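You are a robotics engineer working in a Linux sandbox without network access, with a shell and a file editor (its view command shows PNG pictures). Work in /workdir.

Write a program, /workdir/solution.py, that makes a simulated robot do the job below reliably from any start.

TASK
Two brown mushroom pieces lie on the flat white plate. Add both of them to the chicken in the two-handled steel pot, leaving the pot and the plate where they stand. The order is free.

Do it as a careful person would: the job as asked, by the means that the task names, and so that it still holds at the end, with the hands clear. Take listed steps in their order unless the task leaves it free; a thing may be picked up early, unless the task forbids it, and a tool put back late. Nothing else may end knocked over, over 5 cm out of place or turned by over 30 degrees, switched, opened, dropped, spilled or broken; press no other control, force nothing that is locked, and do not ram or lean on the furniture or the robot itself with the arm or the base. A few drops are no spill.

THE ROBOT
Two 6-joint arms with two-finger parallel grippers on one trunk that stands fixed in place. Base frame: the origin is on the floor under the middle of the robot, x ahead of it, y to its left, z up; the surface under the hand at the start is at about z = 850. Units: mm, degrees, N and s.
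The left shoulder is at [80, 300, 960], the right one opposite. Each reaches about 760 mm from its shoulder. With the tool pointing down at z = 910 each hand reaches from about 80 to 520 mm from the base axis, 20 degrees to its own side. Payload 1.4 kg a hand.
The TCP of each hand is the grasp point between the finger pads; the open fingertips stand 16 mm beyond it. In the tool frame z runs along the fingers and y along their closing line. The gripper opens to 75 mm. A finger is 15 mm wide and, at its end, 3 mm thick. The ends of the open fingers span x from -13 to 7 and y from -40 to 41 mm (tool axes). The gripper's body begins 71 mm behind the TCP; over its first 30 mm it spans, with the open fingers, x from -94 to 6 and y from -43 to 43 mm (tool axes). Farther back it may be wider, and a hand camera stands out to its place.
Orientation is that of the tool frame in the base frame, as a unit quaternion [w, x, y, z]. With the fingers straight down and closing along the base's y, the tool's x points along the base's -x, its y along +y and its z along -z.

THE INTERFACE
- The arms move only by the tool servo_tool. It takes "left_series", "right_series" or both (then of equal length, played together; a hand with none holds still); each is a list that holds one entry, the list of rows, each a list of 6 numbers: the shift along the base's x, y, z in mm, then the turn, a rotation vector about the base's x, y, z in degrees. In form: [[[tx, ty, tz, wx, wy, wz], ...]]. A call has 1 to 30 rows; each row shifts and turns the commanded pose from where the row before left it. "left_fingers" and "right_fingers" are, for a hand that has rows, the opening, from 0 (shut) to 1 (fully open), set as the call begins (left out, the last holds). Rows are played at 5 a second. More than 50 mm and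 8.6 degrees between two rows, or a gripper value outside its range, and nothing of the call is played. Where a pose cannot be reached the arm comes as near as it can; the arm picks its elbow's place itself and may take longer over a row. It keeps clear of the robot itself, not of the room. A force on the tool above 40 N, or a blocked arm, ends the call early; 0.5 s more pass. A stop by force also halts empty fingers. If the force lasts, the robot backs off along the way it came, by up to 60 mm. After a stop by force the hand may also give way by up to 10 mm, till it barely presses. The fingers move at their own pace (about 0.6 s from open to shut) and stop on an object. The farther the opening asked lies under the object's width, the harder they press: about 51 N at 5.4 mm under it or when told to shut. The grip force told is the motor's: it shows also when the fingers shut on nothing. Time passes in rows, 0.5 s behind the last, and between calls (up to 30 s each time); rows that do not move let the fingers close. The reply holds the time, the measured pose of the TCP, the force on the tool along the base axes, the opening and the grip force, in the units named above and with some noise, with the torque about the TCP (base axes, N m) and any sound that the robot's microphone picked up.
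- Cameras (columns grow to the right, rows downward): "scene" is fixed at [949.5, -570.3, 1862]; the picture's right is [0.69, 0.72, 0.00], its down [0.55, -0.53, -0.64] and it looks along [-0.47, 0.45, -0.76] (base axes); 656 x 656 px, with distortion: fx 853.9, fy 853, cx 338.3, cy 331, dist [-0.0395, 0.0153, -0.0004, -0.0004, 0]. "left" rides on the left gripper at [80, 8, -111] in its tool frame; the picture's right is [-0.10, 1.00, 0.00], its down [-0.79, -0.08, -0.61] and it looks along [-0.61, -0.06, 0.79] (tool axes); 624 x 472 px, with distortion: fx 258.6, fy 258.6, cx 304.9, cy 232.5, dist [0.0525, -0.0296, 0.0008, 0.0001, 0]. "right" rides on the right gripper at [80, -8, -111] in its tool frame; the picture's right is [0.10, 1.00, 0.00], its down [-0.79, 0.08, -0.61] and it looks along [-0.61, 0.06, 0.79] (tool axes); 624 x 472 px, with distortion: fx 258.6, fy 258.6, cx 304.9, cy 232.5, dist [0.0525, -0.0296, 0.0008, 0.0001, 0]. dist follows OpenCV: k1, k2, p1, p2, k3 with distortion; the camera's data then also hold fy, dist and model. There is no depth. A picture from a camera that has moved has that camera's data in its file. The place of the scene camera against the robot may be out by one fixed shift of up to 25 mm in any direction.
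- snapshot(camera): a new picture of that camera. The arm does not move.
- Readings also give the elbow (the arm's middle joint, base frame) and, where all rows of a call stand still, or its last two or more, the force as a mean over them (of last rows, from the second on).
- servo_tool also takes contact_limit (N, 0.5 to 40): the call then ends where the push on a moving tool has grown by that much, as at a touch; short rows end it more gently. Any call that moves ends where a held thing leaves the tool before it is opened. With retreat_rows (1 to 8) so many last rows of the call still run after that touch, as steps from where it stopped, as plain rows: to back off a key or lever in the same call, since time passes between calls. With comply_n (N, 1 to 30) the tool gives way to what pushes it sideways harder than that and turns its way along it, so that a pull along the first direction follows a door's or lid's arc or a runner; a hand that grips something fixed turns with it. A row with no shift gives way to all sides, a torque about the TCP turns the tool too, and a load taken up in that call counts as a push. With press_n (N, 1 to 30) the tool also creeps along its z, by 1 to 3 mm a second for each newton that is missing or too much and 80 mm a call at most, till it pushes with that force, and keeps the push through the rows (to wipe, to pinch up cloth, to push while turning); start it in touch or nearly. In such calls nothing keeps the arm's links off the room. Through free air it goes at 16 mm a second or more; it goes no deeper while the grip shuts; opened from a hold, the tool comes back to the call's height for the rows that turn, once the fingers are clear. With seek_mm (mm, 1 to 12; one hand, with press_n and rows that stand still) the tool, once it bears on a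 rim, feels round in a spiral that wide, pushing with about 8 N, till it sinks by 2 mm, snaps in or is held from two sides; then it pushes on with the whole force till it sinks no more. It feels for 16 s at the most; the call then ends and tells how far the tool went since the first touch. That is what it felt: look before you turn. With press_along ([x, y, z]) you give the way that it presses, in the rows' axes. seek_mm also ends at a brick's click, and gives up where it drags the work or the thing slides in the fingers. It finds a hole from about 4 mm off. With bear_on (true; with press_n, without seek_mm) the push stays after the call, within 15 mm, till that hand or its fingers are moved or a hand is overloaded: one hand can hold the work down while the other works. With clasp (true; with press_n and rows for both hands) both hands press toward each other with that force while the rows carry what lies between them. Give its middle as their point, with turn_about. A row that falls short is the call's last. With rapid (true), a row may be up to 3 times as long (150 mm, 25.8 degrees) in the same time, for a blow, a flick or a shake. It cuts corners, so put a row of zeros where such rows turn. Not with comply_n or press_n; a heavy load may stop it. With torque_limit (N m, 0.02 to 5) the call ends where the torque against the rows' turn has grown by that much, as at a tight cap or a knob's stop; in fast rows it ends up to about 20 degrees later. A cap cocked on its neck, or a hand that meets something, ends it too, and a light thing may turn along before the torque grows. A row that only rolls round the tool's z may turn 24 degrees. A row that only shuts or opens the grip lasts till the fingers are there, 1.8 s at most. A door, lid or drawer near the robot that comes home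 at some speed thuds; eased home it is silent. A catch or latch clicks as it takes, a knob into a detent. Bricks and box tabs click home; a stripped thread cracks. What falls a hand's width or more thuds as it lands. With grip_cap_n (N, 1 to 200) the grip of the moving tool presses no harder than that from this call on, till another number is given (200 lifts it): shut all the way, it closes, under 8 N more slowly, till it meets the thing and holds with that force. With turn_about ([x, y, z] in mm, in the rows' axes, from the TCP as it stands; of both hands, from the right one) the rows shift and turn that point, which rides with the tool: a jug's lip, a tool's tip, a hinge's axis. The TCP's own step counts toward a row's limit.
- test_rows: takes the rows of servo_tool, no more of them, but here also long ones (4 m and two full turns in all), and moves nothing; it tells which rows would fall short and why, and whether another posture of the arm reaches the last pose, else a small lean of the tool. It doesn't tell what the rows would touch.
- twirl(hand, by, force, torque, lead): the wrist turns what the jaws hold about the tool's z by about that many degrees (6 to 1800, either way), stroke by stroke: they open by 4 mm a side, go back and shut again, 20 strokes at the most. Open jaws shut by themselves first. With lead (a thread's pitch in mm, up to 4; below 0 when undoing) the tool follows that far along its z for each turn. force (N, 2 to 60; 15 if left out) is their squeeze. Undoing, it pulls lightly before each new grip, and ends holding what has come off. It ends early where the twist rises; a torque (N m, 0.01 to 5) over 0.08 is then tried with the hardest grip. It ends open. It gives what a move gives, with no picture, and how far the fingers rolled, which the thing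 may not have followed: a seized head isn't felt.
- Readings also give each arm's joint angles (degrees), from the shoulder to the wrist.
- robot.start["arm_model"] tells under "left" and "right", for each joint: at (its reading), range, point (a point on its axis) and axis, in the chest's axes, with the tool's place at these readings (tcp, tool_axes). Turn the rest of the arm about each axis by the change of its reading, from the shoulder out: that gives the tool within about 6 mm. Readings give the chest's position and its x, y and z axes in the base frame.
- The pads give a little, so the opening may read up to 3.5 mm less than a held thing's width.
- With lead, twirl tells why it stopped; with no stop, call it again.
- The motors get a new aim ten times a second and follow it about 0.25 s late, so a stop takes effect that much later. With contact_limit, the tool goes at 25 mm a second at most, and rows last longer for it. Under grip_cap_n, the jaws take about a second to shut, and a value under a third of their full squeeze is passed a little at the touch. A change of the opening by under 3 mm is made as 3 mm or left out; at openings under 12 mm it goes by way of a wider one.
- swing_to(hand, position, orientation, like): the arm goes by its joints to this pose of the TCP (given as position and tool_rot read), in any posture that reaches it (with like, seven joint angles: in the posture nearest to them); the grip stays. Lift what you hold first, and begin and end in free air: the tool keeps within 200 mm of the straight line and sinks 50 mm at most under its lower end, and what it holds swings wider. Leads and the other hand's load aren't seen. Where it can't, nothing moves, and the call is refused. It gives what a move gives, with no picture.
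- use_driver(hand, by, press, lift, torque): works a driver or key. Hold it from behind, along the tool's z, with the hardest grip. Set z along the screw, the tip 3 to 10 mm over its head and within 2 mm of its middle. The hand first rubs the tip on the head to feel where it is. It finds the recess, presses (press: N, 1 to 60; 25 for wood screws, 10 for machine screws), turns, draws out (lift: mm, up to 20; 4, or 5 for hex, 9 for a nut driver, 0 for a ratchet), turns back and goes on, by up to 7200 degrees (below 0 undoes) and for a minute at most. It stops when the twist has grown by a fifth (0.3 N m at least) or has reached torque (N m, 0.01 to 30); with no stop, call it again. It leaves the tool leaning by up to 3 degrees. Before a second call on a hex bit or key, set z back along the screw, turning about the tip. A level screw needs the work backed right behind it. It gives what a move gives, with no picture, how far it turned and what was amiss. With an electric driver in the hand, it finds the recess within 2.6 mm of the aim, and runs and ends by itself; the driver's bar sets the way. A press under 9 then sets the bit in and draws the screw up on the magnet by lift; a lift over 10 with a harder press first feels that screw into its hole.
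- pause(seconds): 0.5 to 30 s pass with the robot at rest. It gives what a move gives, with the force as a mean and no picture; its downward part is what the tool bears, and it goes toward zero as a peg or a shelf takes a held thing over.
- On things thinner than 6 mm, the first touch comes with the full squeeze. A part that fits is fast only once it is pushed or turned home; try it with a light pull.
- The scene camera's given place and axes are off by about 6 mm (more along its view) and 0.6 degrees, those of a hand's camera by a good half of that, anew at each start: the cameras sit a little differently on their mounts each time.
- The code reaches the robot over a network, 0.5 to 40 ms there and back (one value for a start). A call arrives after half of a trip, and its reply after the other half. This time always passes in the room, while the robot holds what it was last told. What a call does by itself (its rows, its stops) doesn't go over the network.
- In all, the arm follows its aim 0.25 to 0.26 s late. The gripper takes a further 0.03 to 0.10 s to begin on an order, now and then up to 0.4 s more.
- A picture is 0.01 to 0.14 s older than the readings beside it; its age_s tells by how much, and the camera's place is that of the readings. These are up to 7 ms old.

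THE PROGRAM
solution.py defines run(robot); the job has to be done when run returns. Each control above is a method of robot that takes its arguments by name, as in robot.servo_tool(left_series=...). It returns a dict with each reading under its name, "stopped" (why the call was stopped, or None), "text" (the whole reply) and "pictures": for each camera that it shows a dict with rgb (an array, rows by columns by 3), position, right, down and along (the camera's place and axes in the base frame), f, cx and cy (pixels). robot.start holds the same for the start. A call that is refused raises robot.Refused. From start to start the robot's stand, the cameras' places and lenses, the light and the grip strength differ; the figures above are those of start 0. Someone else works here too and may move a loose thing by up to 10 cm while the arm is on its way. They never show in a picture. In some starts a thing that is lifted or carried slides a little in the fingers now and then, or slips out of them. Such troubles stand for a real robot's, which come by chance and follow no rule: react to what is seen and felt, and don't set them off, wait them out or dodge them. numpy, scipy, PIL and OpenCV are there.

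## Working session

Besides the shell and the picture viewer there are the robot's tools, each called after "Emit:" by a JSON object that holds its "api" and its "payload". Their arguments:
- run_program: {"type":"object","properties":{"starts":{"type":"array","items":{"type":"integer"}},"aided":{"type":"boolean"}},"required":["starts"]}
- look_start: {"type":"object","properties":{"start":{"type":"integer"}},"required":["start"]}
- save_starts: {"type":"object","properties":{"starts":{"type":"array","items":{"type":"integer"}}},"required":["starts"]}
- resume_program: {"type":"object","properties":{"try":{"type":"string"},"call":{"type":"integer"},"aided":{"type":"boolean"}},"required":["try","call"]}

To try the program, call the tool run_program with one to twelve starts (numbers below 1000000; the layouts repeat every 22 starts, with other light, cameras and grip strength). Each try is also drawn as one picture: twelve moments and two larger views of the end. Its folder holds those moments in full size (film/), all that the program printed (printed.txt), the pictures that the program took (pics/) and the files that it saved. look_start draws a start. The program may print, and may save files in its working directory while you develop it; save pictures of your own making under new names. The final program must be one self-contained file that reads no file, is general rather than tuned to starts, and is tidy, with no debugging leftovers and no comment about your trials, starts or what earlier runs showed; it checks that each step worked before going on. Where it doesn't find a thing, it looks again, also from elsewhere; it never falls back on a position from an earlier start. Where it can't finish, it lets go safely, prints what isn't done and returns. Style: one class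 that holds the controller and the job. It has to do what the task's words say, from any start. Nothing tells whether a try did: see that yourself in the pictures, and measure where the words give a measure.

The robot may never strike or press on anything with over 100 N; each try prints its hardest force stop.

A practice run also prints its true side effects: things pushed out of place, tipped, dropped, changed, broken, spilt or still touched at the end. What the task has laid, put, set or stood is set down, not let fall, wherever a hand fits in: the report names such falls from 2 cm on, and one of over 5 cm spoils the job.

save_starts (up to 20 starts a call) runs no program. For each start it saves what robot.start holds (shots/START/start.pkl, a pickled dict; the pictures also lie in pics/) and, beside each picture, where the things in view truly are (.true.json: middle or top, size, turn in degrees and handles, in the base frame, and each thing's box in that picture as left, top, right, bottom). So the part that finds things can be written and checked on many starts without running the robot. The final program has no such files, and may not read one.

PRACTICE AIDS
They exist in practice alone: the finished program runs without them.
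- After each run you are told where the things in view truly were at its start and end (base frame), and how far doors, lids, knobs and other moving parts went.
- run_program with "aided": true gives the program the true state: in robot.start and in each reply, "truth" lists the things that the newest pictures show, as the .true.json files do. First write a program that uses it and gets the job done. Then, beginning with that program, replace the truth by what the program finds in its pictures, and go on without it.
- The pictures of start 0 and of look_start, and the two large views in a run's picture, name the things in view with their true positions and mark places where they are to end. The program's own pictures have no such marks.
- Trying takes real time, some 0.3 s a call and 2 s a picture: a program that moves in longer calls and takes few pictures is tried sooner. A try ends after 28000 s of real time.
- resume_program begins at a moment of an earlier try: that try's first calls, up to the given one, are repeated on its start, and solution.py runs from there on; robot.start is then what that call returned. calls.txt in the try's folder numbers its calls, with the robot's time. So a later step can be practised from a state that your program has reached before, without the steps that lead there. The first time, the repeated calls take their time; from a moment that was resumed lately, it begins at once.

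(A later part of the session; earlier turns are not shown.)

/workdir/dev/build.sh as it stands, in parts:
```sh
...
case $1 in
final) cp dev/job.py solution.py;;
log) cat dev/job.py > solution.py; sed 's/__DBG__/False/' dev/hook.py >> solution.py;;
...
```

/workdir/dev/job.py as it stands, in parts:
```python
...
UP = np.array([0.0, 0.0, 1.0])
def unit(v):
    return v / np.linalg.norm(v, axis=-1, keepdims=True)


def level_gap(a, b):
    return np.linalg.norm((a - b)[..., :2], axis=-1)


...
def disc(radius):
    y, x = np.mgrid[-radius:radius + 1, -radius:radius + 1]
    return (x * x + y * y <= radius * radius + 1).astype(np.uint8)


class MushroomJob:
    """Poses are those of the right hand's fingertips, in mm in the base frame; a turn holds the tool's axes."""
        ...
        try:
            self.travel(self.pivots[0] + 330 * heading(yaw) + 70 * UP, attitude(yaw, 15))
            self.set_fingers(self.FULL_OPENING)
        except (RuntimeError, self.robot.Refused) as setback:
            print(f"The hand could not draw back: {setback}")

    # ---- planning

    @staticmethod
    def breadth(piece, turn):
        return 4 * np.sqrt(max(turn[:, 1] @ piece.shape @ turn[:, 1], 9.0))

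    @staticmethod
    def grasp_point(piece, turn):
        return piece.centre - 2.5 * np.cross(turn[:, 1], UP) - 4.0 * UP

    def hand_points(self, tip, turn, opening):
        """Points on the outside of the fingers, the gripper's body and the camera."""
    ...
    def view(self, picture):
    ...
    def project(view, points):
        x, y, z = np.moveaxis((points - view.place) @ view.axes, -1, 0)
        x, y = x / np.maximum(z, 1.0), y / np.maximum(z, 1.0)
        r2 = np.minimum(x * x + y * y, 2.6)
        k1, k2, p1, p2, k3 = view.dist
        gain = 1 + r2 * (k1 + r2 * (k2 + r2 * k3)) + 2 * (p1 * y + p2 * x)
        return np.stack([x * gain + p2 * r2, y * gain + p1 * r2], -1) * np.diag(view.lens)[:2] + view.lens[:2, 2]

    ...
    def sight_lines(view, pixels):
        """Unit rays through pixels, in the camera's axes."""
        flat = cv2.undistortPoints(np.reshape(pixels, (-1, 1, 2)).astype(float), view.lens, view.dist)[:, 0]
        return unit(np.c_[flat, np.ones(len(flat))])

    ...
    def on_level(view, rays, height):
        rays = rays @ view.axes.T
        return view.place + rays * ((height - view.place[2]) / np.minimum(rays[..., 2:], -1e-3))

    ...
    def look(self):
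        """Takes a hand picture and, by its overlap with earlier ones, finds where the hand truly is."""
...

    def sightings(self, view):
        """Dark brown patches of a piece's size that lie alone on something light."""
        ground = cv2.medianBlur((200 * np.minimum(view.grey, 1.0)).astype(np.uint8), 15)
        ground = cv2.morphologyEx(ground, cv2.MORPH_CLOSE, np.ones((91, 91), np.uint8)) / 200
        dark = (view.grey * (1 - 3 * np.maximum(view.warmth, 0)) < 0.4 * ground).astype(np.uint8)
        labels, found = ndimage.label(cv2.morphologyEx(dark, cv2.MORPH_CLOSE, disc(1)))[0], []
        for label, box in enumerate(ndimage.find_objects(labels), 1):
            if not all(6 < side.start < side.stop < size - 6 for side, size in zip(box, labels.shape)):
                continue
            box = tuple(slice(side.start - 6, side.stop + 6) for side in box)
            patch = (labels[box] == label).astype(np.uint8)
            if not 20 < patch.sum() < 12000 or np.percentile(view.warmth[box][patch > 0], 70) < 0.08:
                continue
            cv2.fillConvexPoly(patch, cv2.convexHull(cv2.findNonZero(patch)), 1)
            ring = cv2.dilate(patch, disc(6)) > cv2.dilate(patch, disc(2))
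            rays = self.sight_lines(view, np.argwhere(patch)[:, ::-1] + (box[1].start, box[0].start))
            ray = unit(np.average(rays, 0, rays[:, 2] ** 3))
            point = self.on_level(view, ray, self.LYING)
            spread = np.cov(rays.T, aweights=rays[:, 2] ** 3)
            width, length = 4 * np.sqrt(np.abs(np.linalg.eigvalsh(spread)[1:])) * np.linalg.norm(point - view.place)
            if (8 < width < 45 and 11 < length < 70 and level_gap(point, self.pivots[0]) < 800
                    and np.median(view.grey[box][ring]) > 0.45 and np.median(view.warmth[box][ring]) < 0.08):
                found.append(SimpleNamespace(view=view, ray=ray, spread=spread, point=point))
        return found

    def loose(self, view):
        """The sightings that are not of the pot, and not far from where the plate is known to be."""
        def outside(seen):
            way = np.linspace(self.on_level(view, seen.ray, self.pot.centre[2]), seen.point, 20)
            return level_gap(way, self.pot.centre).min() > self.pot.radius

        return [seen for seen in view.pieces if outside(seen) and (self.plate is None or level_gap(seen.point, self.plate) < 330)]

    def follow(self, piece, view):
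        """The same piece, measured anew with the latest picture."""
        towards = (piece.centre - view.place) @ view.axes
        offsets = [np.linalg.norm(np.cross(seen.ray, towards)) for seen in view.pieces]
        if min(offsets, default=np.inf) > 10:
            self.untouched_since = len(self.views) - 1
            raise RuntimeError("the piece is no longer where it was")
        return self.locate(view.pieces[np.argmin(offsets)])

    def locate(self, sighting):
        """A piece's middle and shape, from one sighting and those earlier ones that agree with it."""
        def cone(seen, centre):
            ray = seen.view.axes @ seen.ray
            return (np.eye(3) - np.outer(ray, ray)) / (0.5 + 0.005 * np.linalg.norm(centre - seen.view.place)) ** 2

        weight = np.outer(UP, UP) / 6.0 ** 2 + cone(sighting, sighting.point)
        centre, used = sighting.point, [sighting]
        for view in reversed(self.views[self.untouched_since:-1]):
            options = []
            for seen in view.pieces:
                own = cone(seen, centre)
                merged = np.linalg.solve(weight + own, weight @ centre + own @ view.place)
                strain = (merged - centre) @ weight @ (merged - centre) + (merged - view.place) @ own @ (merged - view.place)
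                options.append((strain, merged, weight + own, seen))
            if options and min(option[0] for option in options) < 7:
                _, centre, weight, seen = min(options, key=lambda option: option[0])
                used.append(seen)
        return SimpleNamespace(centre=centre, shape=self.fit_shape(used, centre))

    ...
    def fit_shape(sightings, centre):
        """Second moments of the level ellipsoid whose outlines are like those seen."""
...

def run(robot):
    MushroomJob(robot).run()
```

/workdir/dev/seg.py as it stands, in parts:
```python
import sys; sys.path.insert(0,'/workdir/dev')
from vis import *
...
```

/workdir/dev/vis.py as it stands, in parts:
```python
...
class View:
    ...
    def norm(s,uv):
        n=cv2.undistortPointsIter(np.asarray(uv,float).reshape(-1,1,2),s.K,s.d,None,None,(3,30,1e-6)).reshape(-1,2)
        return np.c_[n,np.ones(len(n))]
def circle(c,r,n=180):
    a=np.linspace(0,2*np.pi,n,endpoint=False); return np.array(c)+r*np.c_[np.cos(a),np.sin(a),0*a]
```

View /workdir/runs/018_start2/film.png

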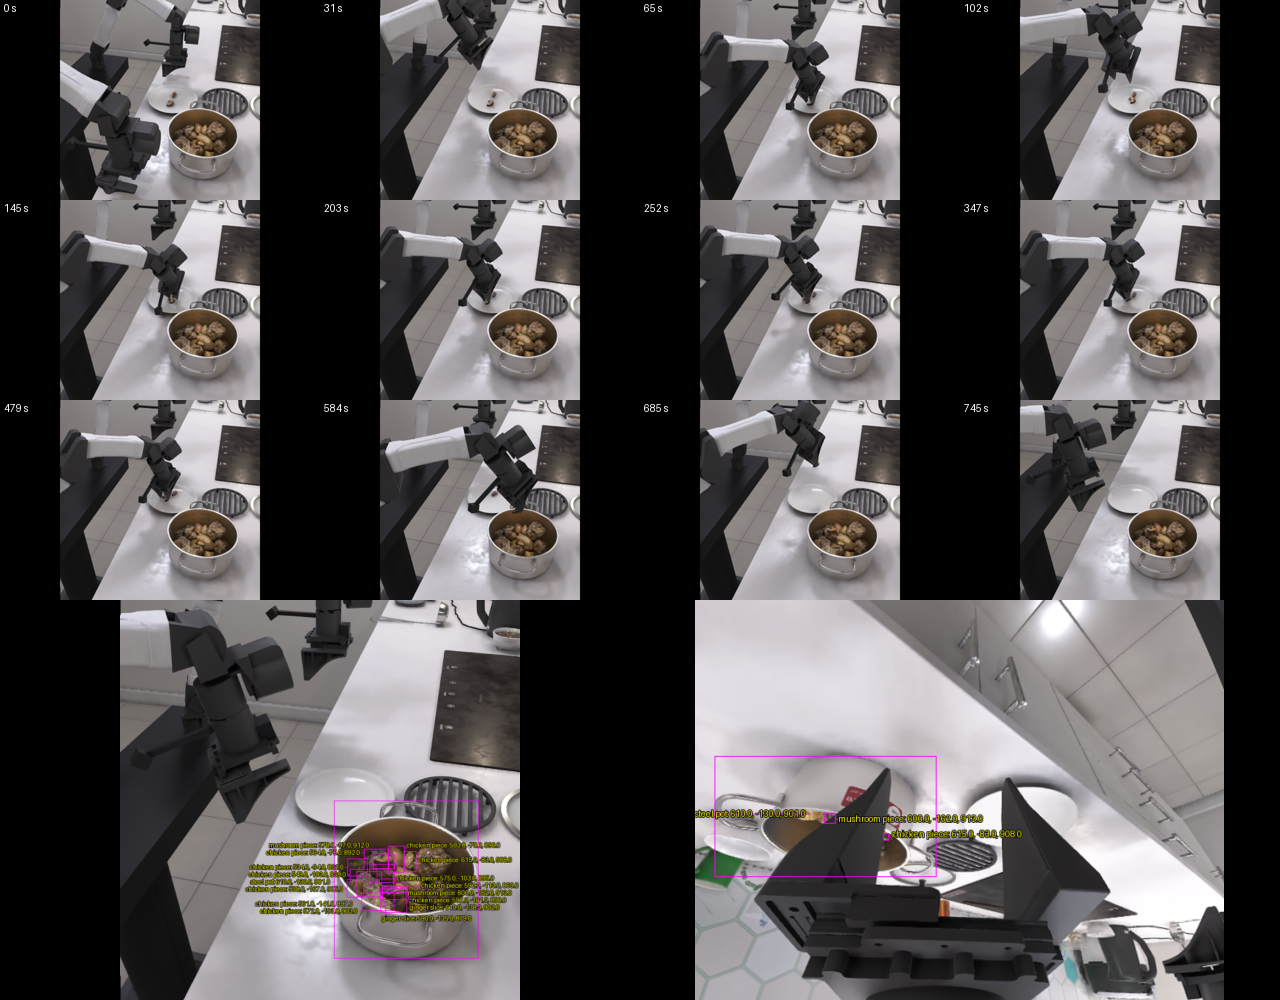

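```bash
cd /workdir && awk '/^GRASP/{n++} n>=1 && n<=3' runs/018_start2/log.txt | cut -c1-150 | awk '!/fingers/ || $5<36' | head -130
```

```text
GRASP [459.3  77.3 865.2] [71.4 30.   0. ] breadth 27.3
  t33.3 move [436.2   8.6 982.5] [71.4 30.   0. ] miss [-1.   2.8 -0.9] [-0.1  0.1 -0. ] F [4.6 4.  2.5] w 51.0 0.1
  look 8 err [-2.   1.2 -0.3] [ 2.5 -0.2 -1.6] [array([464.8,  78.4]), array([466.6, 137.7])]
  locate [464.1  79.6 861.5] [27.4 36.3]
  t35.2 move [451.4  41.7 922.4] [71.4 30.   0. ] miss [ 0.  -2.6 10.7] [ 0.5 -0.9  0.6] F [-2.9 -2.1 -0.4] w 51.0 0.0
  look 9 err [-1.8  0.9 -0.1] [ 2.7 -0.2 -1.7] [array([464.8,  78.9]), array([466.8, 138.1])]
  locate [464.1  80.1 861.8] [27.2 36.9]
  t36.9 move [458.5  63.5 883.7] [71.4 30.   0. ] miss [-2.  -0.8 -3. ] [ 0.4  0.8 -0.2] F [-7.4 -7.1 -2. ] w 51.0 0.1
  look 10 err [-1.7  1.  -0.3] [ 2.7 -0.8 -1.8] [array([466.2,  76.8]), array([468.3, 135.2])]
  locate [466.4  80.1 861.4] [27.2 37.2]
  t39.2 move [465.6  77.8 857.4] [71.4 30.   0. ] miss [-0.2  0.4  2. ] [-0.2  0.1  0.2] F [-5.3 -4.7 -0.5] w 51.0 0.0
LOWERED open [-0.2  0.4  2. ] [-5.3 -4.7 -0.5] 51.0 0.0
  t43.9 fingers 36.9 -> 35.9 0.1 tip [466.7  79.9 858.8]
  t45.1 fingers 33.8 -> 33.0 0.0 tip [466.9  79.4 858.8]
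  t47.2 fingers 34.8 -> 33.8 0.0 tip [467.   80.3 859. ]
  t48.5 fingers 31.7 -> 30.9 0.1 tip [467.5  79.9 859.1]
  t49.2 fingers 34.9 -> 34.8 0.0 tip [467.6  80.9 859.3]
  t49.9 fingers 32.7 -> 31.7 0.1 tip [467.7  80.7 854.9]
  t51.1 fingers 29.6 -> 28.9 0.1 tip [466.8  79.9 855.3]
  t51.9 fingers 32.9 -> 32.8 0.1 tip [466.8  79.9 855.3]
  t52.6 fingers 30.7 -> 29.9 0.1 tip [466.8  80.  855.3]
  t53.8 fingers 27.8 -> 26.8 0.0 tip [466.8  80.  855.3]
  t55.0 fingers 30.8 -> 30.9 0.0 tip [466.8  80.  855.4]
  t56.3 fingers 28.8 -> 27.8 0.1 tip [466.8  80.  855.4]
  t57.0 fingers 25.7 -> 25.0 0.6 tip [467.1  80.1 855.9]
  t59.9 fingers 29.0 -> 29.1 0.1 tip [467.2  80.  856. ]
  t61.2 fingers 27.0 -> 26.0 0.1 tip [467.2  79.9 856. ]
  t61.9 fingers 23.9 -> 23.1 0.9 tip [467.3  80.5 857.4]
  t65.1 fingers 27.1 -> 27.3 0.1 tip [466.5  80.5 859. ]
  t66.4 fingers 25.2 -> 24.2 0.1 tip [467.6  80.8 857.5]
  t67.1 fingers 22.1 -> 21.3 1.1 tip [468.6  82.2 861.3]
  t70.3 fingers 25.3 -> 25.2 0.1 tip [467.1  81.  858.7]
  t71.0 fingers 23.1 -> 22.4 0.2 tip [466.9  81.  859.2]
  t72.0 fingers 20.3 -> 19.5 0.0 tip [466.8  80.8 857.4]
  t73.1 fingers 23.5 -> 23.4 0.0 tip [467.   80.6 857.5]
  t73.8 fingers 21.3 -> 20.3 0.0 tip [467.3  79.6 857.6]
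  t75.0 fingers 18.2 -> 17.4 0.0 tip [467.   80.3 857.1]
  t76.3 fingers 21.4 -> 21.3 0.0 tip [467.2  80.4 857. ]
  t77.5 fingers 19.2 -> 18.5 0.0 tip [467.3  80.4 856.9]
  t78.7 fingers 16.4 -> 15.3 0.1 tip [466.9  80.4 856.7]
  t80.0 fingers 19.3 -> 19.5 0.1 tip [467.2  80.4 856.7]
  t81.2 fingers 17.4 -> 16.4 0.2 tip [467.3  80.1 856.2]
  t81.9 fingers 14.3 -> 13.5 0.2 tip [467.2  81.  856.6]
  t82.8 fingers 17.5 -> 17.4 0.1 tip [467.6  80.1 857.1]
  t84.1 fingers 15.3 -> 14.6 0.0 tip [467.3  80.5 855.9]
  t85.3 fingers 12.5 -> 11.4 0.0 tip [467.5  80.5 856.4]
  t86.0 fingers 15.4 -> 15.6 0.1 tip [467.1  80.  856.2]
  t87.2 fingers 13.5 -> 12.5 0.0 tip [467.5  80.4 856.3]
  t88.5 fingers 10.4 -> 10.1 0.1 tip [467.3  80.5 856. ]
  t89.7 fingers 14.1 -> 14.3 0.1 tip [467.7  80.6 856.1]
  t90.9 fingers 12.2 -> 11.2 0.0 tip [467.4  80.1 855.9]
  t92.2 fingers 9.1 -> 8.3 0.1 tip [467.4  80.3 855.7]
  t95.0 move [ 467.4   80.3 1000. ] [71.6 30.1 -0.3] miss [-2.8 -1.9  1.4] [ 6.1 -6.4 -1. ] F [-1.1 -1.5 -0.6] w 8.3 0.2
  t98.5 move [ 403.3   48.3 1010. ] [45.4 27.  -0. ] miss [  1.2   1.1 -11. ] [-0.4  1.2  0.4] F [-1.7 -0.5 -2. ] w 74.9 0.0
  look 11 err [-0.6  1.1 -0.2] [ 3.1 -1.4 -1.3] [array([469.3, 115.8])]
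  locate [469.3 115.8 863. ] [31.4 72. ]
GRASP [469.3 115.8 863. ] [80.4 38.  -0. ] breadth 33.2
  t102.4 move [454.6  28.3 985. ] [80.4 38.  -0. ] miss [-1.8 -0.1  5.2] [-0.  -0.9 -0.5] F [-3.3 -2.2 -2.3] w 56.7 0.1
  t103.8 move [454.6  28.3 969.3] [80.4 38.  -0. ] miss [ 0.3 -0.2  0.4] [ 0.2 -0.1 -0. ] F [-1.9 -0.8 -0.1] w 56.7 0.1
  look 12 err [-1.7  0.7 -0.3] [ 2.4 -0.8 -1.2] [array([470. , 111.7])]
  locate [470.8 116.9 860.1] [29.  73.5]
  t105.7 move [462.7  68.9 915.2] [80.4 38.  -0. ] miss [ 0.6 -0.2  0.3] [0.2 0.5 0.6] F [1.8 0.4 1.4] w 56.7 0.1
  look 13 err [-1.5  0.3 -0. ] [ 2.7 -0.7 -1.2] [array([470.1, 109.8])]
  locate [471.3 119.  858.7] [29.1 74.8]
  t107.4 move [467.8  98.4 878.3] [80.4 38.  -0. ] miss [-1.4 -1.2  0.2] [ 0.1 -0.  -0.1] F [-5.4 -4.4 -1.2] w 56.7 0.1
  look 14 err [-1.7  0.6  0. ] [ 2.8 -0.9 -1.2] [array([470.9, 105. ])]
  locate [472.9 120.8 856.8] [30.8 75.8]
  t110.0 move [472.5 118.4 852.8] [80.4 38.  -0. ] miss [3.6 1.5 3.8] [ 0.2 -0.4  0. ] F [2.2 1.4 1.5] w 56.7 0.1
  t111.3 move [476.1 119.9 852.8] [80.7 38.2 -0.3] miss [0.  0.  3.2] [0. 0. 0.] F [4.  2.6 4.2] w 56.7 0.0
  t112.6 move [476.1 119.9 852.8] [80.7 38.2 -0.3] miss [0.1 0.1 3. ] [ 0.1  0.1 -0.1] F [7.6 4.2 5.7] w 56.7 0.0
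LOWERED open [3.7 1.7 3. ] [7.6 4.2 5.7] 56.7 0.0
  t122.7 fingers 36.9 -> 35.9 0.7 tip [474.7 122.2 854.8]
  t127.3 move [475.8 122.2 852.8] [80.4 39.  -0.3] miss [0.  0.1 2.1] [0. 0. 0.] F [-3.4 -3.7  1.6] w 40.0 0.0
  t129.8 fingers 34.8 -> 34.1 0.1 tip [475.3 122.8 854.9]
  t131.8 move [476.3 122.8 852.8] [80.6 39.3 -0.3] miss [0.  0.  1.8] [0. 0. 0.] F [6.2 3.9 5.5] w 38.2 0.8
  t133.1 fingers 36.1 -> 35.1 0.5 tip [475.7 123.  854.6]
  t133.8 fingers 33.0 -> 32.0 0.0 tip [475.3 123.3 854.5]
  t136.0 move [472.5 118.4 852.8] [80.7 39.4 -0.4] miss [4.8 5.5 0.5] [ 0.9 -1.   0. ] F [3.6 3.7 4.8] w 36.1 0.0
  t137.6 move [472.5 118.4 852.8] [81.4 40.5 -1.2] miss [4.9 5.  0.6] [ 0.9 -1.1  0. ] F [5.4 4.8 3.5] w 36.1 0.1
  t139.1 move [472.5 118.4 852.8] [82.3 41.6 -2.2] miss [4.  3.5 0.4] [ 0.7 -0.8 -0.1] F [6.  4.7 2.4] w 35.9 0.1
  t139.8 fingers 33.8 -> 33.0 0.1 tip [475.6 121.  853.3]
  t141.0 fingers 30.9 -> 29.9 0.1 tip [474.4 120.8 853.1]
  t141.8 fingers 33.9 -> 33.8 0.1 tip [474.8 120.2 853.3]
  t143.0 fingers 31.7 -> 30.7 0.1 tip [474.4 119.7 853.3]
  t143.7 fingers 28.6 -> 27.6 0.2 tip [473.4 119.7 852.9]
  t144.9 fingers 31.6 -> 31.7 0.0 tip [473.8 119.5 853.1]
  t146.2 fingers 29.6 -> 28.6 0.1 tip [472.7 119.3 853.2]
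  t146.9 fingers 26.5 -> 25.7 1.9 tip [472.5 119.5 853.5]
PINCH breadth 32.9 w 25.7 f 1.9 off [0.1 1.1 0.6]
  t151.8 fingers 23.4 -> 22.6 0.1 tip [459.2 105.3 881.4]
left_position: [317.8, 423.8, 1003.8]
left_tool_rot: [0.0, -0.002, 1.0, 0.004]
left_force: [1.2, -0.2, 0.6]
left_mean force: [0.45, 0.11, 0.04]
left_ft_torque: [0.06, 0.03, -0.01]
left_gripper_width: 74.9
left_finger_force: 0.1
left_joint angles: [-22.2, 12.0, 0.0, 85.9, 82.0, 90.4, -22.0]
left_elbow: [129.1, 327.8, 1217.9]
right_position: [460.7, 101.4, 897.4]
right_tool_rot: [0.22, -0.621, 0.725, 0.202]
right_force: [0.6, 0.4, -0.5]
right_mean force: [-1.01, -0.75, -1.17]
right_ft_torque: [0.02, 0.05, -0.05]
right_gripper_width: 22.6
right_finger_force: 0.1
right_joint angles: [41.0, 55.6, 0.0, 44.6, 52.6, 67.5, -34.8]
right_elbow: [240.0, -144.2, 1109.0]
right joints allow a turn about the tool's z of: [150.0, -80.0]
chest position: [-0.1, -0.1, 960.0]
chest axes: [[1.0, 0.0, 0.0], [0.0, 1.0, 0.0], [0.0, 0.0, 1.0]]
  t154.1 move [ 459.2  105.3 1000. ] [79.8 37.6  0.7] miss [ 1.  -1.1 -4.2] [ 4.3 -4.8 -1.9] F [-0.5  0.2  0.8] w 22.6 0.1
  t158.0 move [ 403.3   48.3 1010. ] [45.4 27.  -0. ] miss [ 0.1 -0.5  3.6] [ 0.3 -0.1 -0.1] F [3.6 3.6 4.4] w 74.9 0.1
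  look 15 err [-0.   1.7 -0.2] [ 3.4 -1.4 -1.2] [array([455.2,  90.3]), array([469. , 141.1])]
  locate [455.2  90.3 863. ] [31.7 34.7]
  locate [469.  141.1 863. ] [17.1 34.5]
GRASP [455.2  90.3 863. ] [65.6 30.   0. ] breadth 32.2
  t161.4 move [425.3  24.2 980.2] [65.6 30.   0. ] miss [-0.3  0.5 -3.9] [-0.6  0.1 -0.3] F [5.6 4.7 3. ] w 55.9 0.0
  look 16 err [-0.8  1.2  0.1] [ 3.1 -1.3 -1.2] [array([455.4,  89.8]), array([469.9, 140.9])]
  locate [455.7  90.7 862.3] [31.  35.6]
  t163.4 move [439.2  54.3 923.2] [65.6 30.   0. ] miss [ 2.  -1.8 12.8] [ 0.9 -1.2  0.2] F [1.1 0.3 1.4] w 55.9 0.0
  look 17 err [-0.7  0.9  0.4] [ 3.2 -1.1 -1.6] [array([454.3,  89.5]), array([468.7, 140.1])]
  locate [454.9  90.4 862.5] [30.6 36.3]
  t165.3 move [447.7  74.4 884.5] [65.6 30.   0. ] miss [-2.7 -1.4 -3.7] [-0.2  1.   0.1] F [-4.  -3.9 -1.5] w 55.9 0.1
  look 18 err [-1.2  1.   0.1] [ 3.  -1.  -1.7] [array([456.3, 100.4])]
  locate [451.1  84.8 869.8] [25.2 38.3]
  t167.5 move [450.1  82.6 865.8] [65.6 30.   0. ] miss [1.8 3.2 4.1] [ 0.5 -0.6 -0.1] F [-1.2 -1.8  1. ] w 55.9 0.0
  t168.8 move [451.9  85.8 865.8] [65.8 30.7 -0.3] miss [0.3 0.3 0.3] [ 0.1 -0.1 -0. ] F [ 0.1 -0.2  1.8] w 55.9 0.0
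LOWERED open [2.1 3.6 0.3] [ 0.1 -0.2  1.8] 55.9 0.0
  t176.4 fingers 35.9 -> 35.1 0.1 tip [451.7  86.2 864.7]
```

```bash
cd /workdir && ls runs/018_start2/pics/*.png | wc -l; grep -n "snapshot" runs/018_start2/calls.txt | awk '{print $1,$2,$3}' | tr '\n' ';' | cut -c1-1500; head -5 runs/018_start2/calls.txt; cat dev/mont.py
```

```text
86
4:4 6.3 s;6:6 8.9 s;8:8 11.2 s;10:10 13.7 s;12:12 16.0 s;14:14 20.3 s;16:16 23.2 s;18:18 25.8 s;21:21 30.0 s;24:24 33.3 s;26:26 35.2 s;28:28 36.9 s;84:84 98.5 s;88:88 103.8 s;90:90 105.7 s;92:92 107.4 s;129:129 148.9 s;135:135 158.0 s;138:138 161.4 s;140:140 163.4 s;142:142 165.3 s;197:197 224.5 s;200:200 227.3 s;202:202 229.3 s;204:204 231.2 s;258:258 289.5 s;261:261 293.2 s;263:263 295.3 s;265:265 297.2 s;326:326 363.6 s;329:329 366.8 s;331:331 368.9 s;333:333 370.8 s;412:412 458.1 s;415:415 461.6 s;417:417 463.8 s;419:419 465.7 s;479:479 528.5 s;482:482 532.0 s;484:484 534.2 s;488:488 539.6 s;491:491 543.3 s;493:493 545.5 s;495:495 547.5 s;520:520 574.1 s;524:524 583.0 s;525:525 583.5 s;526:526 584.0 s;528:528 586.5 s;530:530 589.2 s;532:532 592.0 s;534:534 594.7 s;536:536 599.4 s;538:538 602.9 s;540:540 606.0 s;542:542 610.4 s;544:544 612.9 s;546:546 615.8 s;552:552 621.8 s;554:554 624.6 s;556:556 627.5 s;558:558 630.3 s;560:560 635.1 s;562:562 638.7 s;564:564 641.9 s;567:567 650.2 s;570:570 653.8 s;572:572 656.2 s;574:574 658.4 s;592:592 677.1 s;602:602 692.9 s;606:606 697.4 s;610:610 702.7 s;616:616 708.9 s;618:618 711.9 s;620:620 715.0 s;622:622 717.9 s;624:624 722.8 s;626:626 726.5 s;628:628 729.8 s;631:631 737.9 s;633:633 740.8 s;634:634 741.6 s;
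1 2.6 s servo_tool
2 5.1 s servo_tool
3 6.3 s servo_tool
4 6.3 s snapshot
5 8.9 s servo_tool
import sys,cv2,numpy as np,glob,os
out=sys.argv[1]; cols=int(sys.argv[2]); fs=sys.argv[3:]
ims=[]
for f in fs:
    im=cv2.imread(f)
    if 'right' in f or 'left' in f: im=im[::-1,::-1].copy()
    im=cv2.resize(im,(624,472)) if im.shape[0]!=472 else im
    cv2.putText(im,os.path.basename(f)[:-4],(5,20),0,0.6,(0,255,255),2); ims.append(im)
while len(ims)%cols: ims.append(np.zeros_like(ims[0]))
cv2.imwrite(out,np.vstack([np.hstack(ims[i:i+cols]) for i in range(0,len(ims),cols)]))
```

```bash
cd /workdir && ls runs/018_start2/pics/ | grep png | tr '\n' ' '; cat > dev/crop2.py <<'EOF'
import sys,cv2,numpy as np,os
out=sys.argv[1]; cols=int(sys.argv[2]); fs=sys.argv[3:]
ims=[]
for f in fs:
    im=cv2.imread(f)[::-1,::-1]
    im=cv2.resize(im[185:345,230:430],None,fx=1.7,fy=1.7,interpolation=cv2.INTER_CUBIC)
    cv2.putText(im,f.split('/')[-3][4:]+' '+os.path.basename(f)[:3],(5,20),0,0.6,(0,255,255),2); ims.append(im)
while len(ims)%cols: ims.append(np.zeros_like(ims[0]))
cv2.imwrite(out,np.vstack([np.hstack(ims[i:i+cols]) for i in range(0,len(ims),cols)]))
EOF
python3 dev/crop2.py /tmp/m.png 4 $(ls runs/018_start2/pics/*right.png | sed -n 12,43p | awk 'NR%4==1 || NR==6' ) ; ls runs/018_start2/pics/*right.png | sed -n 1,46p | xargs -n1 basename | tr '\n' ' '
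```

```text
000_left.png 000_right.png 000_scene.png 005_scene.png 007_right.png 009_right.png 012_right.png 014_right.png 017_right.png 019_right.png 022_right.png 025_right.png 029_right.png 031_right.png 034_right.png 100_right.png 105_right.png 107_right.png 109_right.png 152_right.png 159_right.png 162_right.png 165_right.png 167_right.png 227_right.png 231_right.png 233_right.png 235_right.png 293_right.png 296_right.png 299_right.png 301_right.png 365_right.png 369_right.png 371_right.png 373_right.png 456_right.png 459_right.png 461_right.png 463_right.png 525_right.png 529_right.png 531_right.png 535_right.png 538_right.png 540_right.png 542_right.png 568_right.png 572_right.png 573_right.png 574_scene.png 576_right.png 578_right.png 580_right.png 582_right.png 584_right.png 586_right.png 588_right.png 590_right.png 592_right.png 595_right.png 601_right.png 603_right.png 605_right.png 607_right.png 609_right.png 611_right.png 613_right.png 617_right.png 620_right.png 622_right.png 624_right.png 642_right.png 653_right.png 657_right.png 661_right.png 667_right.png 669_right.png 671_right.png 673_right.png 676_right.png 678_right.png 680_right.png 683_right.png 685_right.png 686_scene.png 000_right.png 007_right.png 009_right.png 012_right.png 014_right.png 017_right.png 019_right.png 022_right.png 025_right.png 029_right.png 031_right.png 034_right.png 100_right.png 105_right.png 107_right.png 109_right.png 152_right.png 159_right.png 162_right.png 165_right.png 167_right.png 227_right.png 231_right.png 233_right.png 235_right.png 293_right.png 296_right.png 299_right.png 301_right.png 365_right.png 369_right.png 371_right.png 373_right.png 456_right.png 459_right.png 461_right.png 463_right.png 525_right.png 529_right.png 531_right.png 535_right.png 538_right.png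 540_right.png 542_right.png 568_right.png 572_right.png 
```

```bash
cd /workdir && P=runs/018_start2/pics; python3 dev/crop2.py /tmp/m.png 4 $P/{034,109,152,167,235,301,373,463,531,535,542,568}_right.png
```

```text
(no output)
```

View /tmp/m.png

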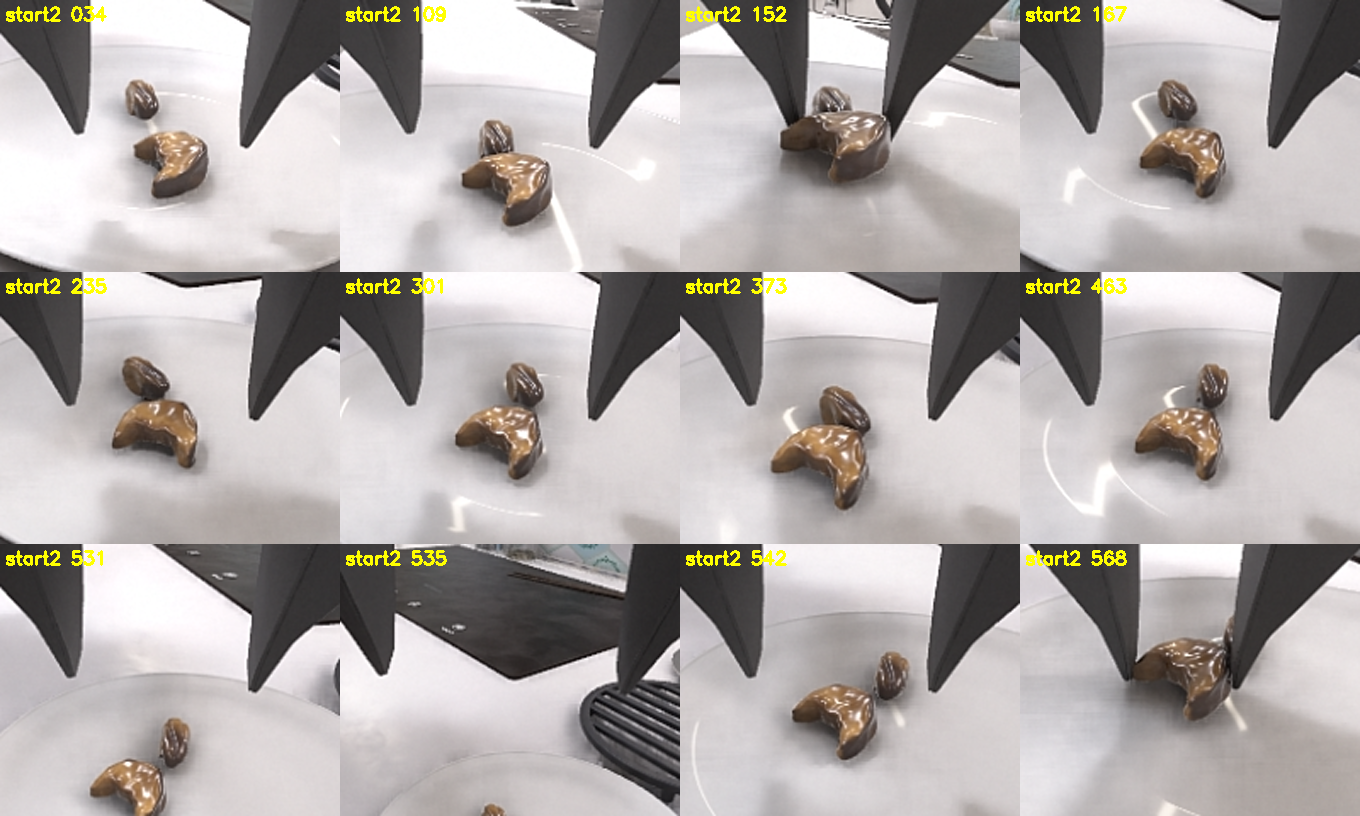

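```bash
cd /workdir && cat runs/018_start2/pics/034_right.json; echo; cat > dev/replay.py <<'EOF'
import sys,pickle,json,glob,re,cv2,numpy as np,importlib
sys.path.insert(0,'/workdir/dev'); import job as J
def pic(f):
    d=json.load(open(f[:-4]+'.json')); d['rgb']=cv2.imread(f)[:,:,::-1].copy(); return d
class R:
    class Refused(Exception): pass
    def snapshot(s,camera): return {'pictures':{camera:s.next}}
def load(run,upto=10**6,skip=()):
    n=int(run.split('start')[-1]); r=R(); r.start=pickle.load(open(f'/workdir/shots/{n if n<40 else 0}/start.pkl','rb'))
    r.start['pictures']['right']=pic(run+'/pics/000_right.png')
    log=open(run+'/log.txt').read().split('\n'); ws=[]; w=75; held=False; extra=[]
    for l in log:
        m=re.search(r' w ([\d.]+) ',l) or re.search(r'-> ([\d.]+)',l)
        if m and l.startswith('  t'): w=float(m.group(1))
        if l.startswith('  look'): ws.append(w)
        elif l.startswith('PINCH') or l.startswith('LOWERED held'): ws.append(None)
    j=J.MushroomJob(r); j.state=dict(j.state); j.names=[]
    for f,w in zip(sorted(glob.glob(run+'/pics/*_right.png'))[1:],ws):
        k=int(f.split('/')[-1].split('_')[0])
        if k>upto: break
        if w is None: continue
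        j.state['right_gripper_width']=w; r.next=pic(f); v=j.look(); v.rgb=r.next['rgb']; v.k=k; j.names.append(k)
    return j
EOF
cat > /tmp/fp.py <<'EOF'
import sys; sys.path.insert(0,'/workdir/dev')
from replay import *
rows=[]
for run,upto in (('018_start2',34),('018_start1',36),('018_start6',36)):
    j=load('/workdir/runs/'+run,upto)
    v=j.views[-1]; print(j.names)
    p=sorted(map(j.locate,v.pieces),key=lambda p:p.centre[1])[0]; print(p.centre)
    y,x=np.mgrid[30:-30:-0.25,-30:30:0.25]
    row=[]
    for v in j.views[-5:]:
        pts=p.centre+np.stack([x,y,0*x],-1)
        im=cv2.remap(v.rgb[:,:,::-1],j.project(v,pts).astype(np.float32),None,cv2.INTER_CUBIC)
        d=p.centre-v.place; cv2.putText(im,'%d az%.0f el%.0f d%.0f'%(v.k,np.degrees(np.arctan2(d[1],d[0])),np.degrees(np.arccos(-d[2]/np.linalg.norm(d))),np.linalg.norm(d)),(3,15),0,0.5,(0,0,255),1); row.append(im)
    rows.append(np.hstack(row))
cv2.imwrite('/tmp/m.png',np.vstack(rows))
EOF
python3 /tmp/fp.py
```

```text
{"position": [430.3, -58.7, 958.4], "right": [-0.977, 0.2099, -0.0388], "down": [0.054, 0.4187, 0.9065], "along": [0.2066, 0.8834, -0.4205], "f": 258.6, "cx": 304.9, "cy": 232.5, "fy": 258.6, "dist": [0.0525, -0.0296, 0.0008, 0.0001, 0], "model": "radial", "age_s": 0.079}
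[7, 9, 12, 14, 17, 19, 22, 25, 29, 31, 34]
[466.39981062  80.14133803 861.43345607]
[7, 9, 12, 14, 17, 19, 22, 25, 29, 31, 34]
[467.83499698  40.60294759 861.78046943]
[7, 9, 12, 14, 17, 19, 22, 25, 29, 31, 34]
[417.1694919   88.77902879 862.70624041]
```

View /tmp/m.png

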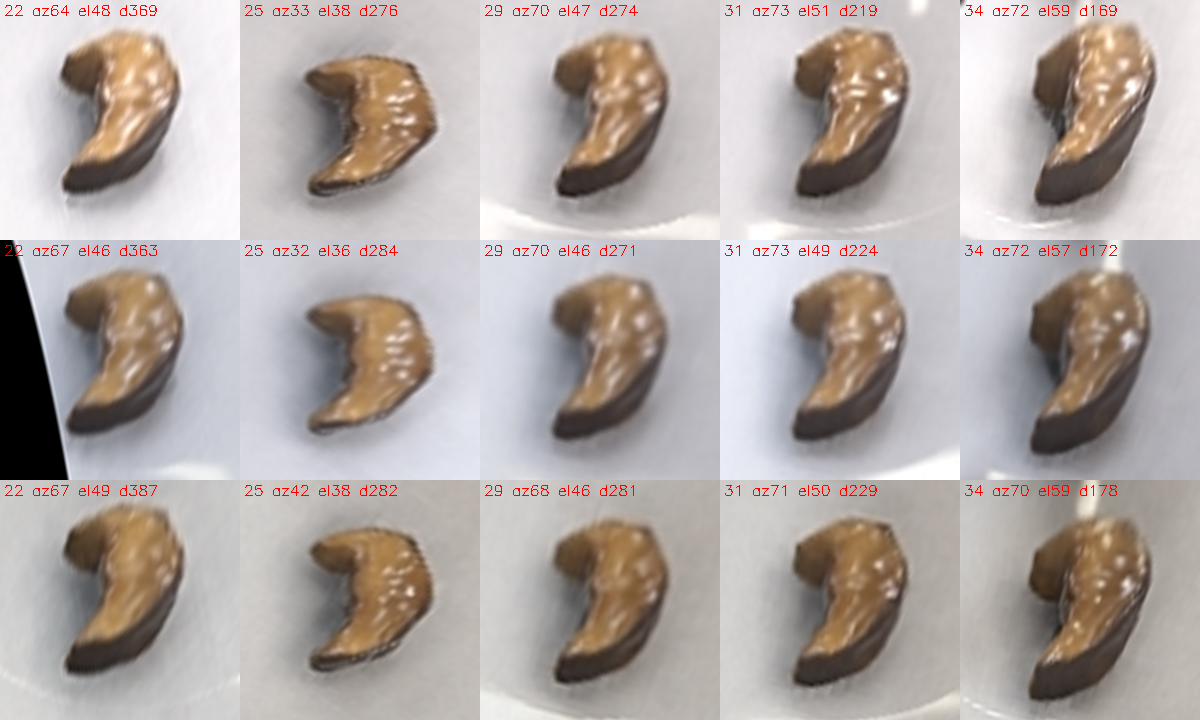

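```bash
cd /workdir && python3 - <<'EOF'
p='dev/job.py'; s=open(p).read()
def rep(a,b,n=1):
    global s
    assert s.count(a)==n,(a,s.count(a))
    s=s.replace(a,b)
i=s.index("    def sightings(self"); j=s.index("    def loose(self")
s=s[:i]+'''    def sightings(self, view):
        """Dark brown patches of a piece's size that lie alone on something light."""
        ground = cv2.medianBlur((200 * np.minimum(view.grey, 1.0)).astype(np.uint8), 15)
        ground = cv2.morphologyEx(ground, cv2.MORPH_CLOSE, np.ones((91, 91), np.uint8)) / 200
        dark = (view.grey * (1 - 3 * np.maximum(view.warmth, 0)) < 0.4 * ground).astype(np.uint8)
        labels, found = ndimage.label(ndimage.binary_fill_holes(cv2.morphologyEx(dark, cv2.MORPH_CLOSE, disc(2))))[0], []
        for label, box in enumerate(ndimage.find_objects(labels), 1):
            if not all(6 < side.start < side.stop < size - 6 for side, size in zip(box, labels.shape)):
                continue
            patch = (labels == label).astype(np.uint8)
            if not 20 < patch.sum() < 12000 or np.percentile(view.warmth[patch > 0], 70) < 0.08:
                continue
            seen, ring = self.sighting(view, patch), cv2.dilate(patch, disc(6)) > cv2.dilate(patch, disc(2))
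            if (8 < seen.width < 50 and 11 < seen.length < 85 and level_gap(seen.point, self.pivots[0]) < 800
                    and np.median(view.grey[ring]) > 0.45 and np.median(view.warmth[ring]) < 0.08):
                found.append(seen)
        return found

    def sighting(self, view, patch):
        rays = self.sight_lines(view, np.argwhere(patch)[:, ::-1])
        ray = unit(np.average(rays, 0, rays[:, 2] ** 3))
        point = self.on_level(view, ray, self.LYING)
        spread = np.abs(np.linalg.eigvalsh(np.cov(rays.T, aweights=rays[:, 2] ** 3))[1:])
        width, length = 4 * np.sqrt(spread) * np.linalg.norm(point - view.place)
        return SimpleNamespace(view=view, patch=patch, ray=ray, point=point, width=width, length=length)

'''+s[j:]
i=s.index("    def follow(self"); j=s.index("    def locate(self")
s=s[:i]+'''    def follow(self, piece, view):
        """The same piece, measured anew in the latest picture, without a neighbour that overlaps it there."""
        expected = np.zeros_like(view.hand)
        corners = self.project(view, piece.centre + np.vstack([piece.footprint - 6 * UP, piece.footprint + 6 * UP]))
        cv2.fillConvexPoly(expected, cv2.convexHull(corners.astype(np.int32)), 1)
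        seen = max(view.pieces, key=lambda seen: (seen.patch & expected).sum(), default=None)
        if not seen or (seen.patch & expected).sum() < 0.45 * expected.sum():
            self.untouched_since = len(self.views) - 1
            raise RuntimeError("the piece is no longer where it was")
        if seen.patch.sum() > 1.15 * expected.sum():
            seen.__dict__.update(self.sighting(view, seen.patch & cv2.dilate(expected, disc(3))).__dict__)
        return self.locate(seen)

'''+s[j:]
rep("shape=self.fit_shape(used, centre))","footprint=self.footprint(used[:4], centre))")
i=s.index("    @staticmethod\n    def fit_shape("); j=s.index("\n\ndef run(robot)")
s=s[:i]+'''    def footprint(self, sightings, centre):
        """Level points, from a piece's middle, over and under which all its outlines leave room for it."""
        cells = np.mgrid[-40:41, -40:41, 0:1].reshape(3, -1).T.astype(float)
        for seen in sightings:
            middle = seen.view.place + seen.view.axes @ seen.ray * np.linalg.norm(centre - seen.view.place)
            for height in (-2.5, 2.5):
                pixels = self.project(seen.view, middle + cells + height * UP)
                cells = cells[ndimage.map_coordinates(seen.patch.astype(float), pixels.T[::-1], order=1) > 0.3]
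        return cells
'''+s[j:]
open(p,'w').write(s)
EOF
cat > /tmp/cache.py <<'EOF'
import sys; sys.path.insert(0,'/workdir/dev')
from replay import *
D={}
for run,upto in (('018_start2',463),('018_start1',36),('018_start6',200),('018_start5',36),('018_start3',36)):
    j=load('/workdir/runs/'+run,upto); j.sift=None; j.robot=None
    D[run]=j; print(run,j.names)
pickle.dump(D,open('/tmp/D.pkl','wb'))
EOF
time python3 /tmp/cache.py
cat > /tmp/fp.py <<'EOF'
import sys; sys.path.insert(0,'/workdir/dev')
from replay import *
from scipy import ndimage
np.set_printoptions(precision=1,suppress=True,linewidth=200)
D=pickle.load(open('/tmp/D.pkl','rb'))
rows=[]
for run,j in D.items():
    allv=j.views; row=[]
    for which in (0,1):
        j.untouched_since=0; j.views=allv[:8]
        p=sorted(map(j.locate,j.views[-1].pieces),key=lambda p:p.centre[1])[which]
        for n in (8,9,11):
            if n>8:
                for m in range(len(j.views)+1,n+1):
                    j.views=allv[:m]; p=j.follow(p,j.views[-1])
            v=j.views[-1]
            y,x=np.mgrid[27:-27:-0.25,-27:27:0.25]
            im=cv2.remap(v.rgb[:,:,::-1],j.project(v,p.centre+np.stack([x,y,0*x],-1)).astype(np.float32),None,cv2.INTER_CUBIC)
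            for c in p.footprint: cv2.circle(im,(int((c[0]+27)*4),int((27-c[1])*4)),1,(0,255,0),-1)
            cv2.putText(im,'%s %d %s'%(run[-1],v.k,p.centre),(3,12),0,0.4,(0,0,255),1); row.append(im)
    rows.append(np.hstack(row)); j.views=allv
cv2.imwrite('/tmp/m.png',np.vstack(rows))
EOF
python3 /tmp/fp.py
```

```text
018_start2 [7, 9, 12, 14, 17, 19, 22, 25, 29, 31, 34, 100, 105, 107, 109, 159, 162, 165, 167, 227, 231, 233, 235, 293, 296, 299, 301, 365, 369, 371, 373, 456, 459, 461, 463]
018_start1 [7, 9, 12, 14, 17, 19, 22, 25, 29, 31, 34]
018_start6 [7, 9, 12, 14, 17, 19, 22, 25, 29, 31, 34, 77, 80, 82, 85, 121, 124, 127, 129, 171, 176, 190, 192, 195, 197, 199]
018_start5 [7, 9, 12, 14, 17, 19, 22, 25, 29, 31, 34]
018_start3 [7, 9, 12, 14, 17, 19, 22, 25, 29, 31, 34]
real	0m24.082s
user	0m34.800s
sys	0m2.464s
```

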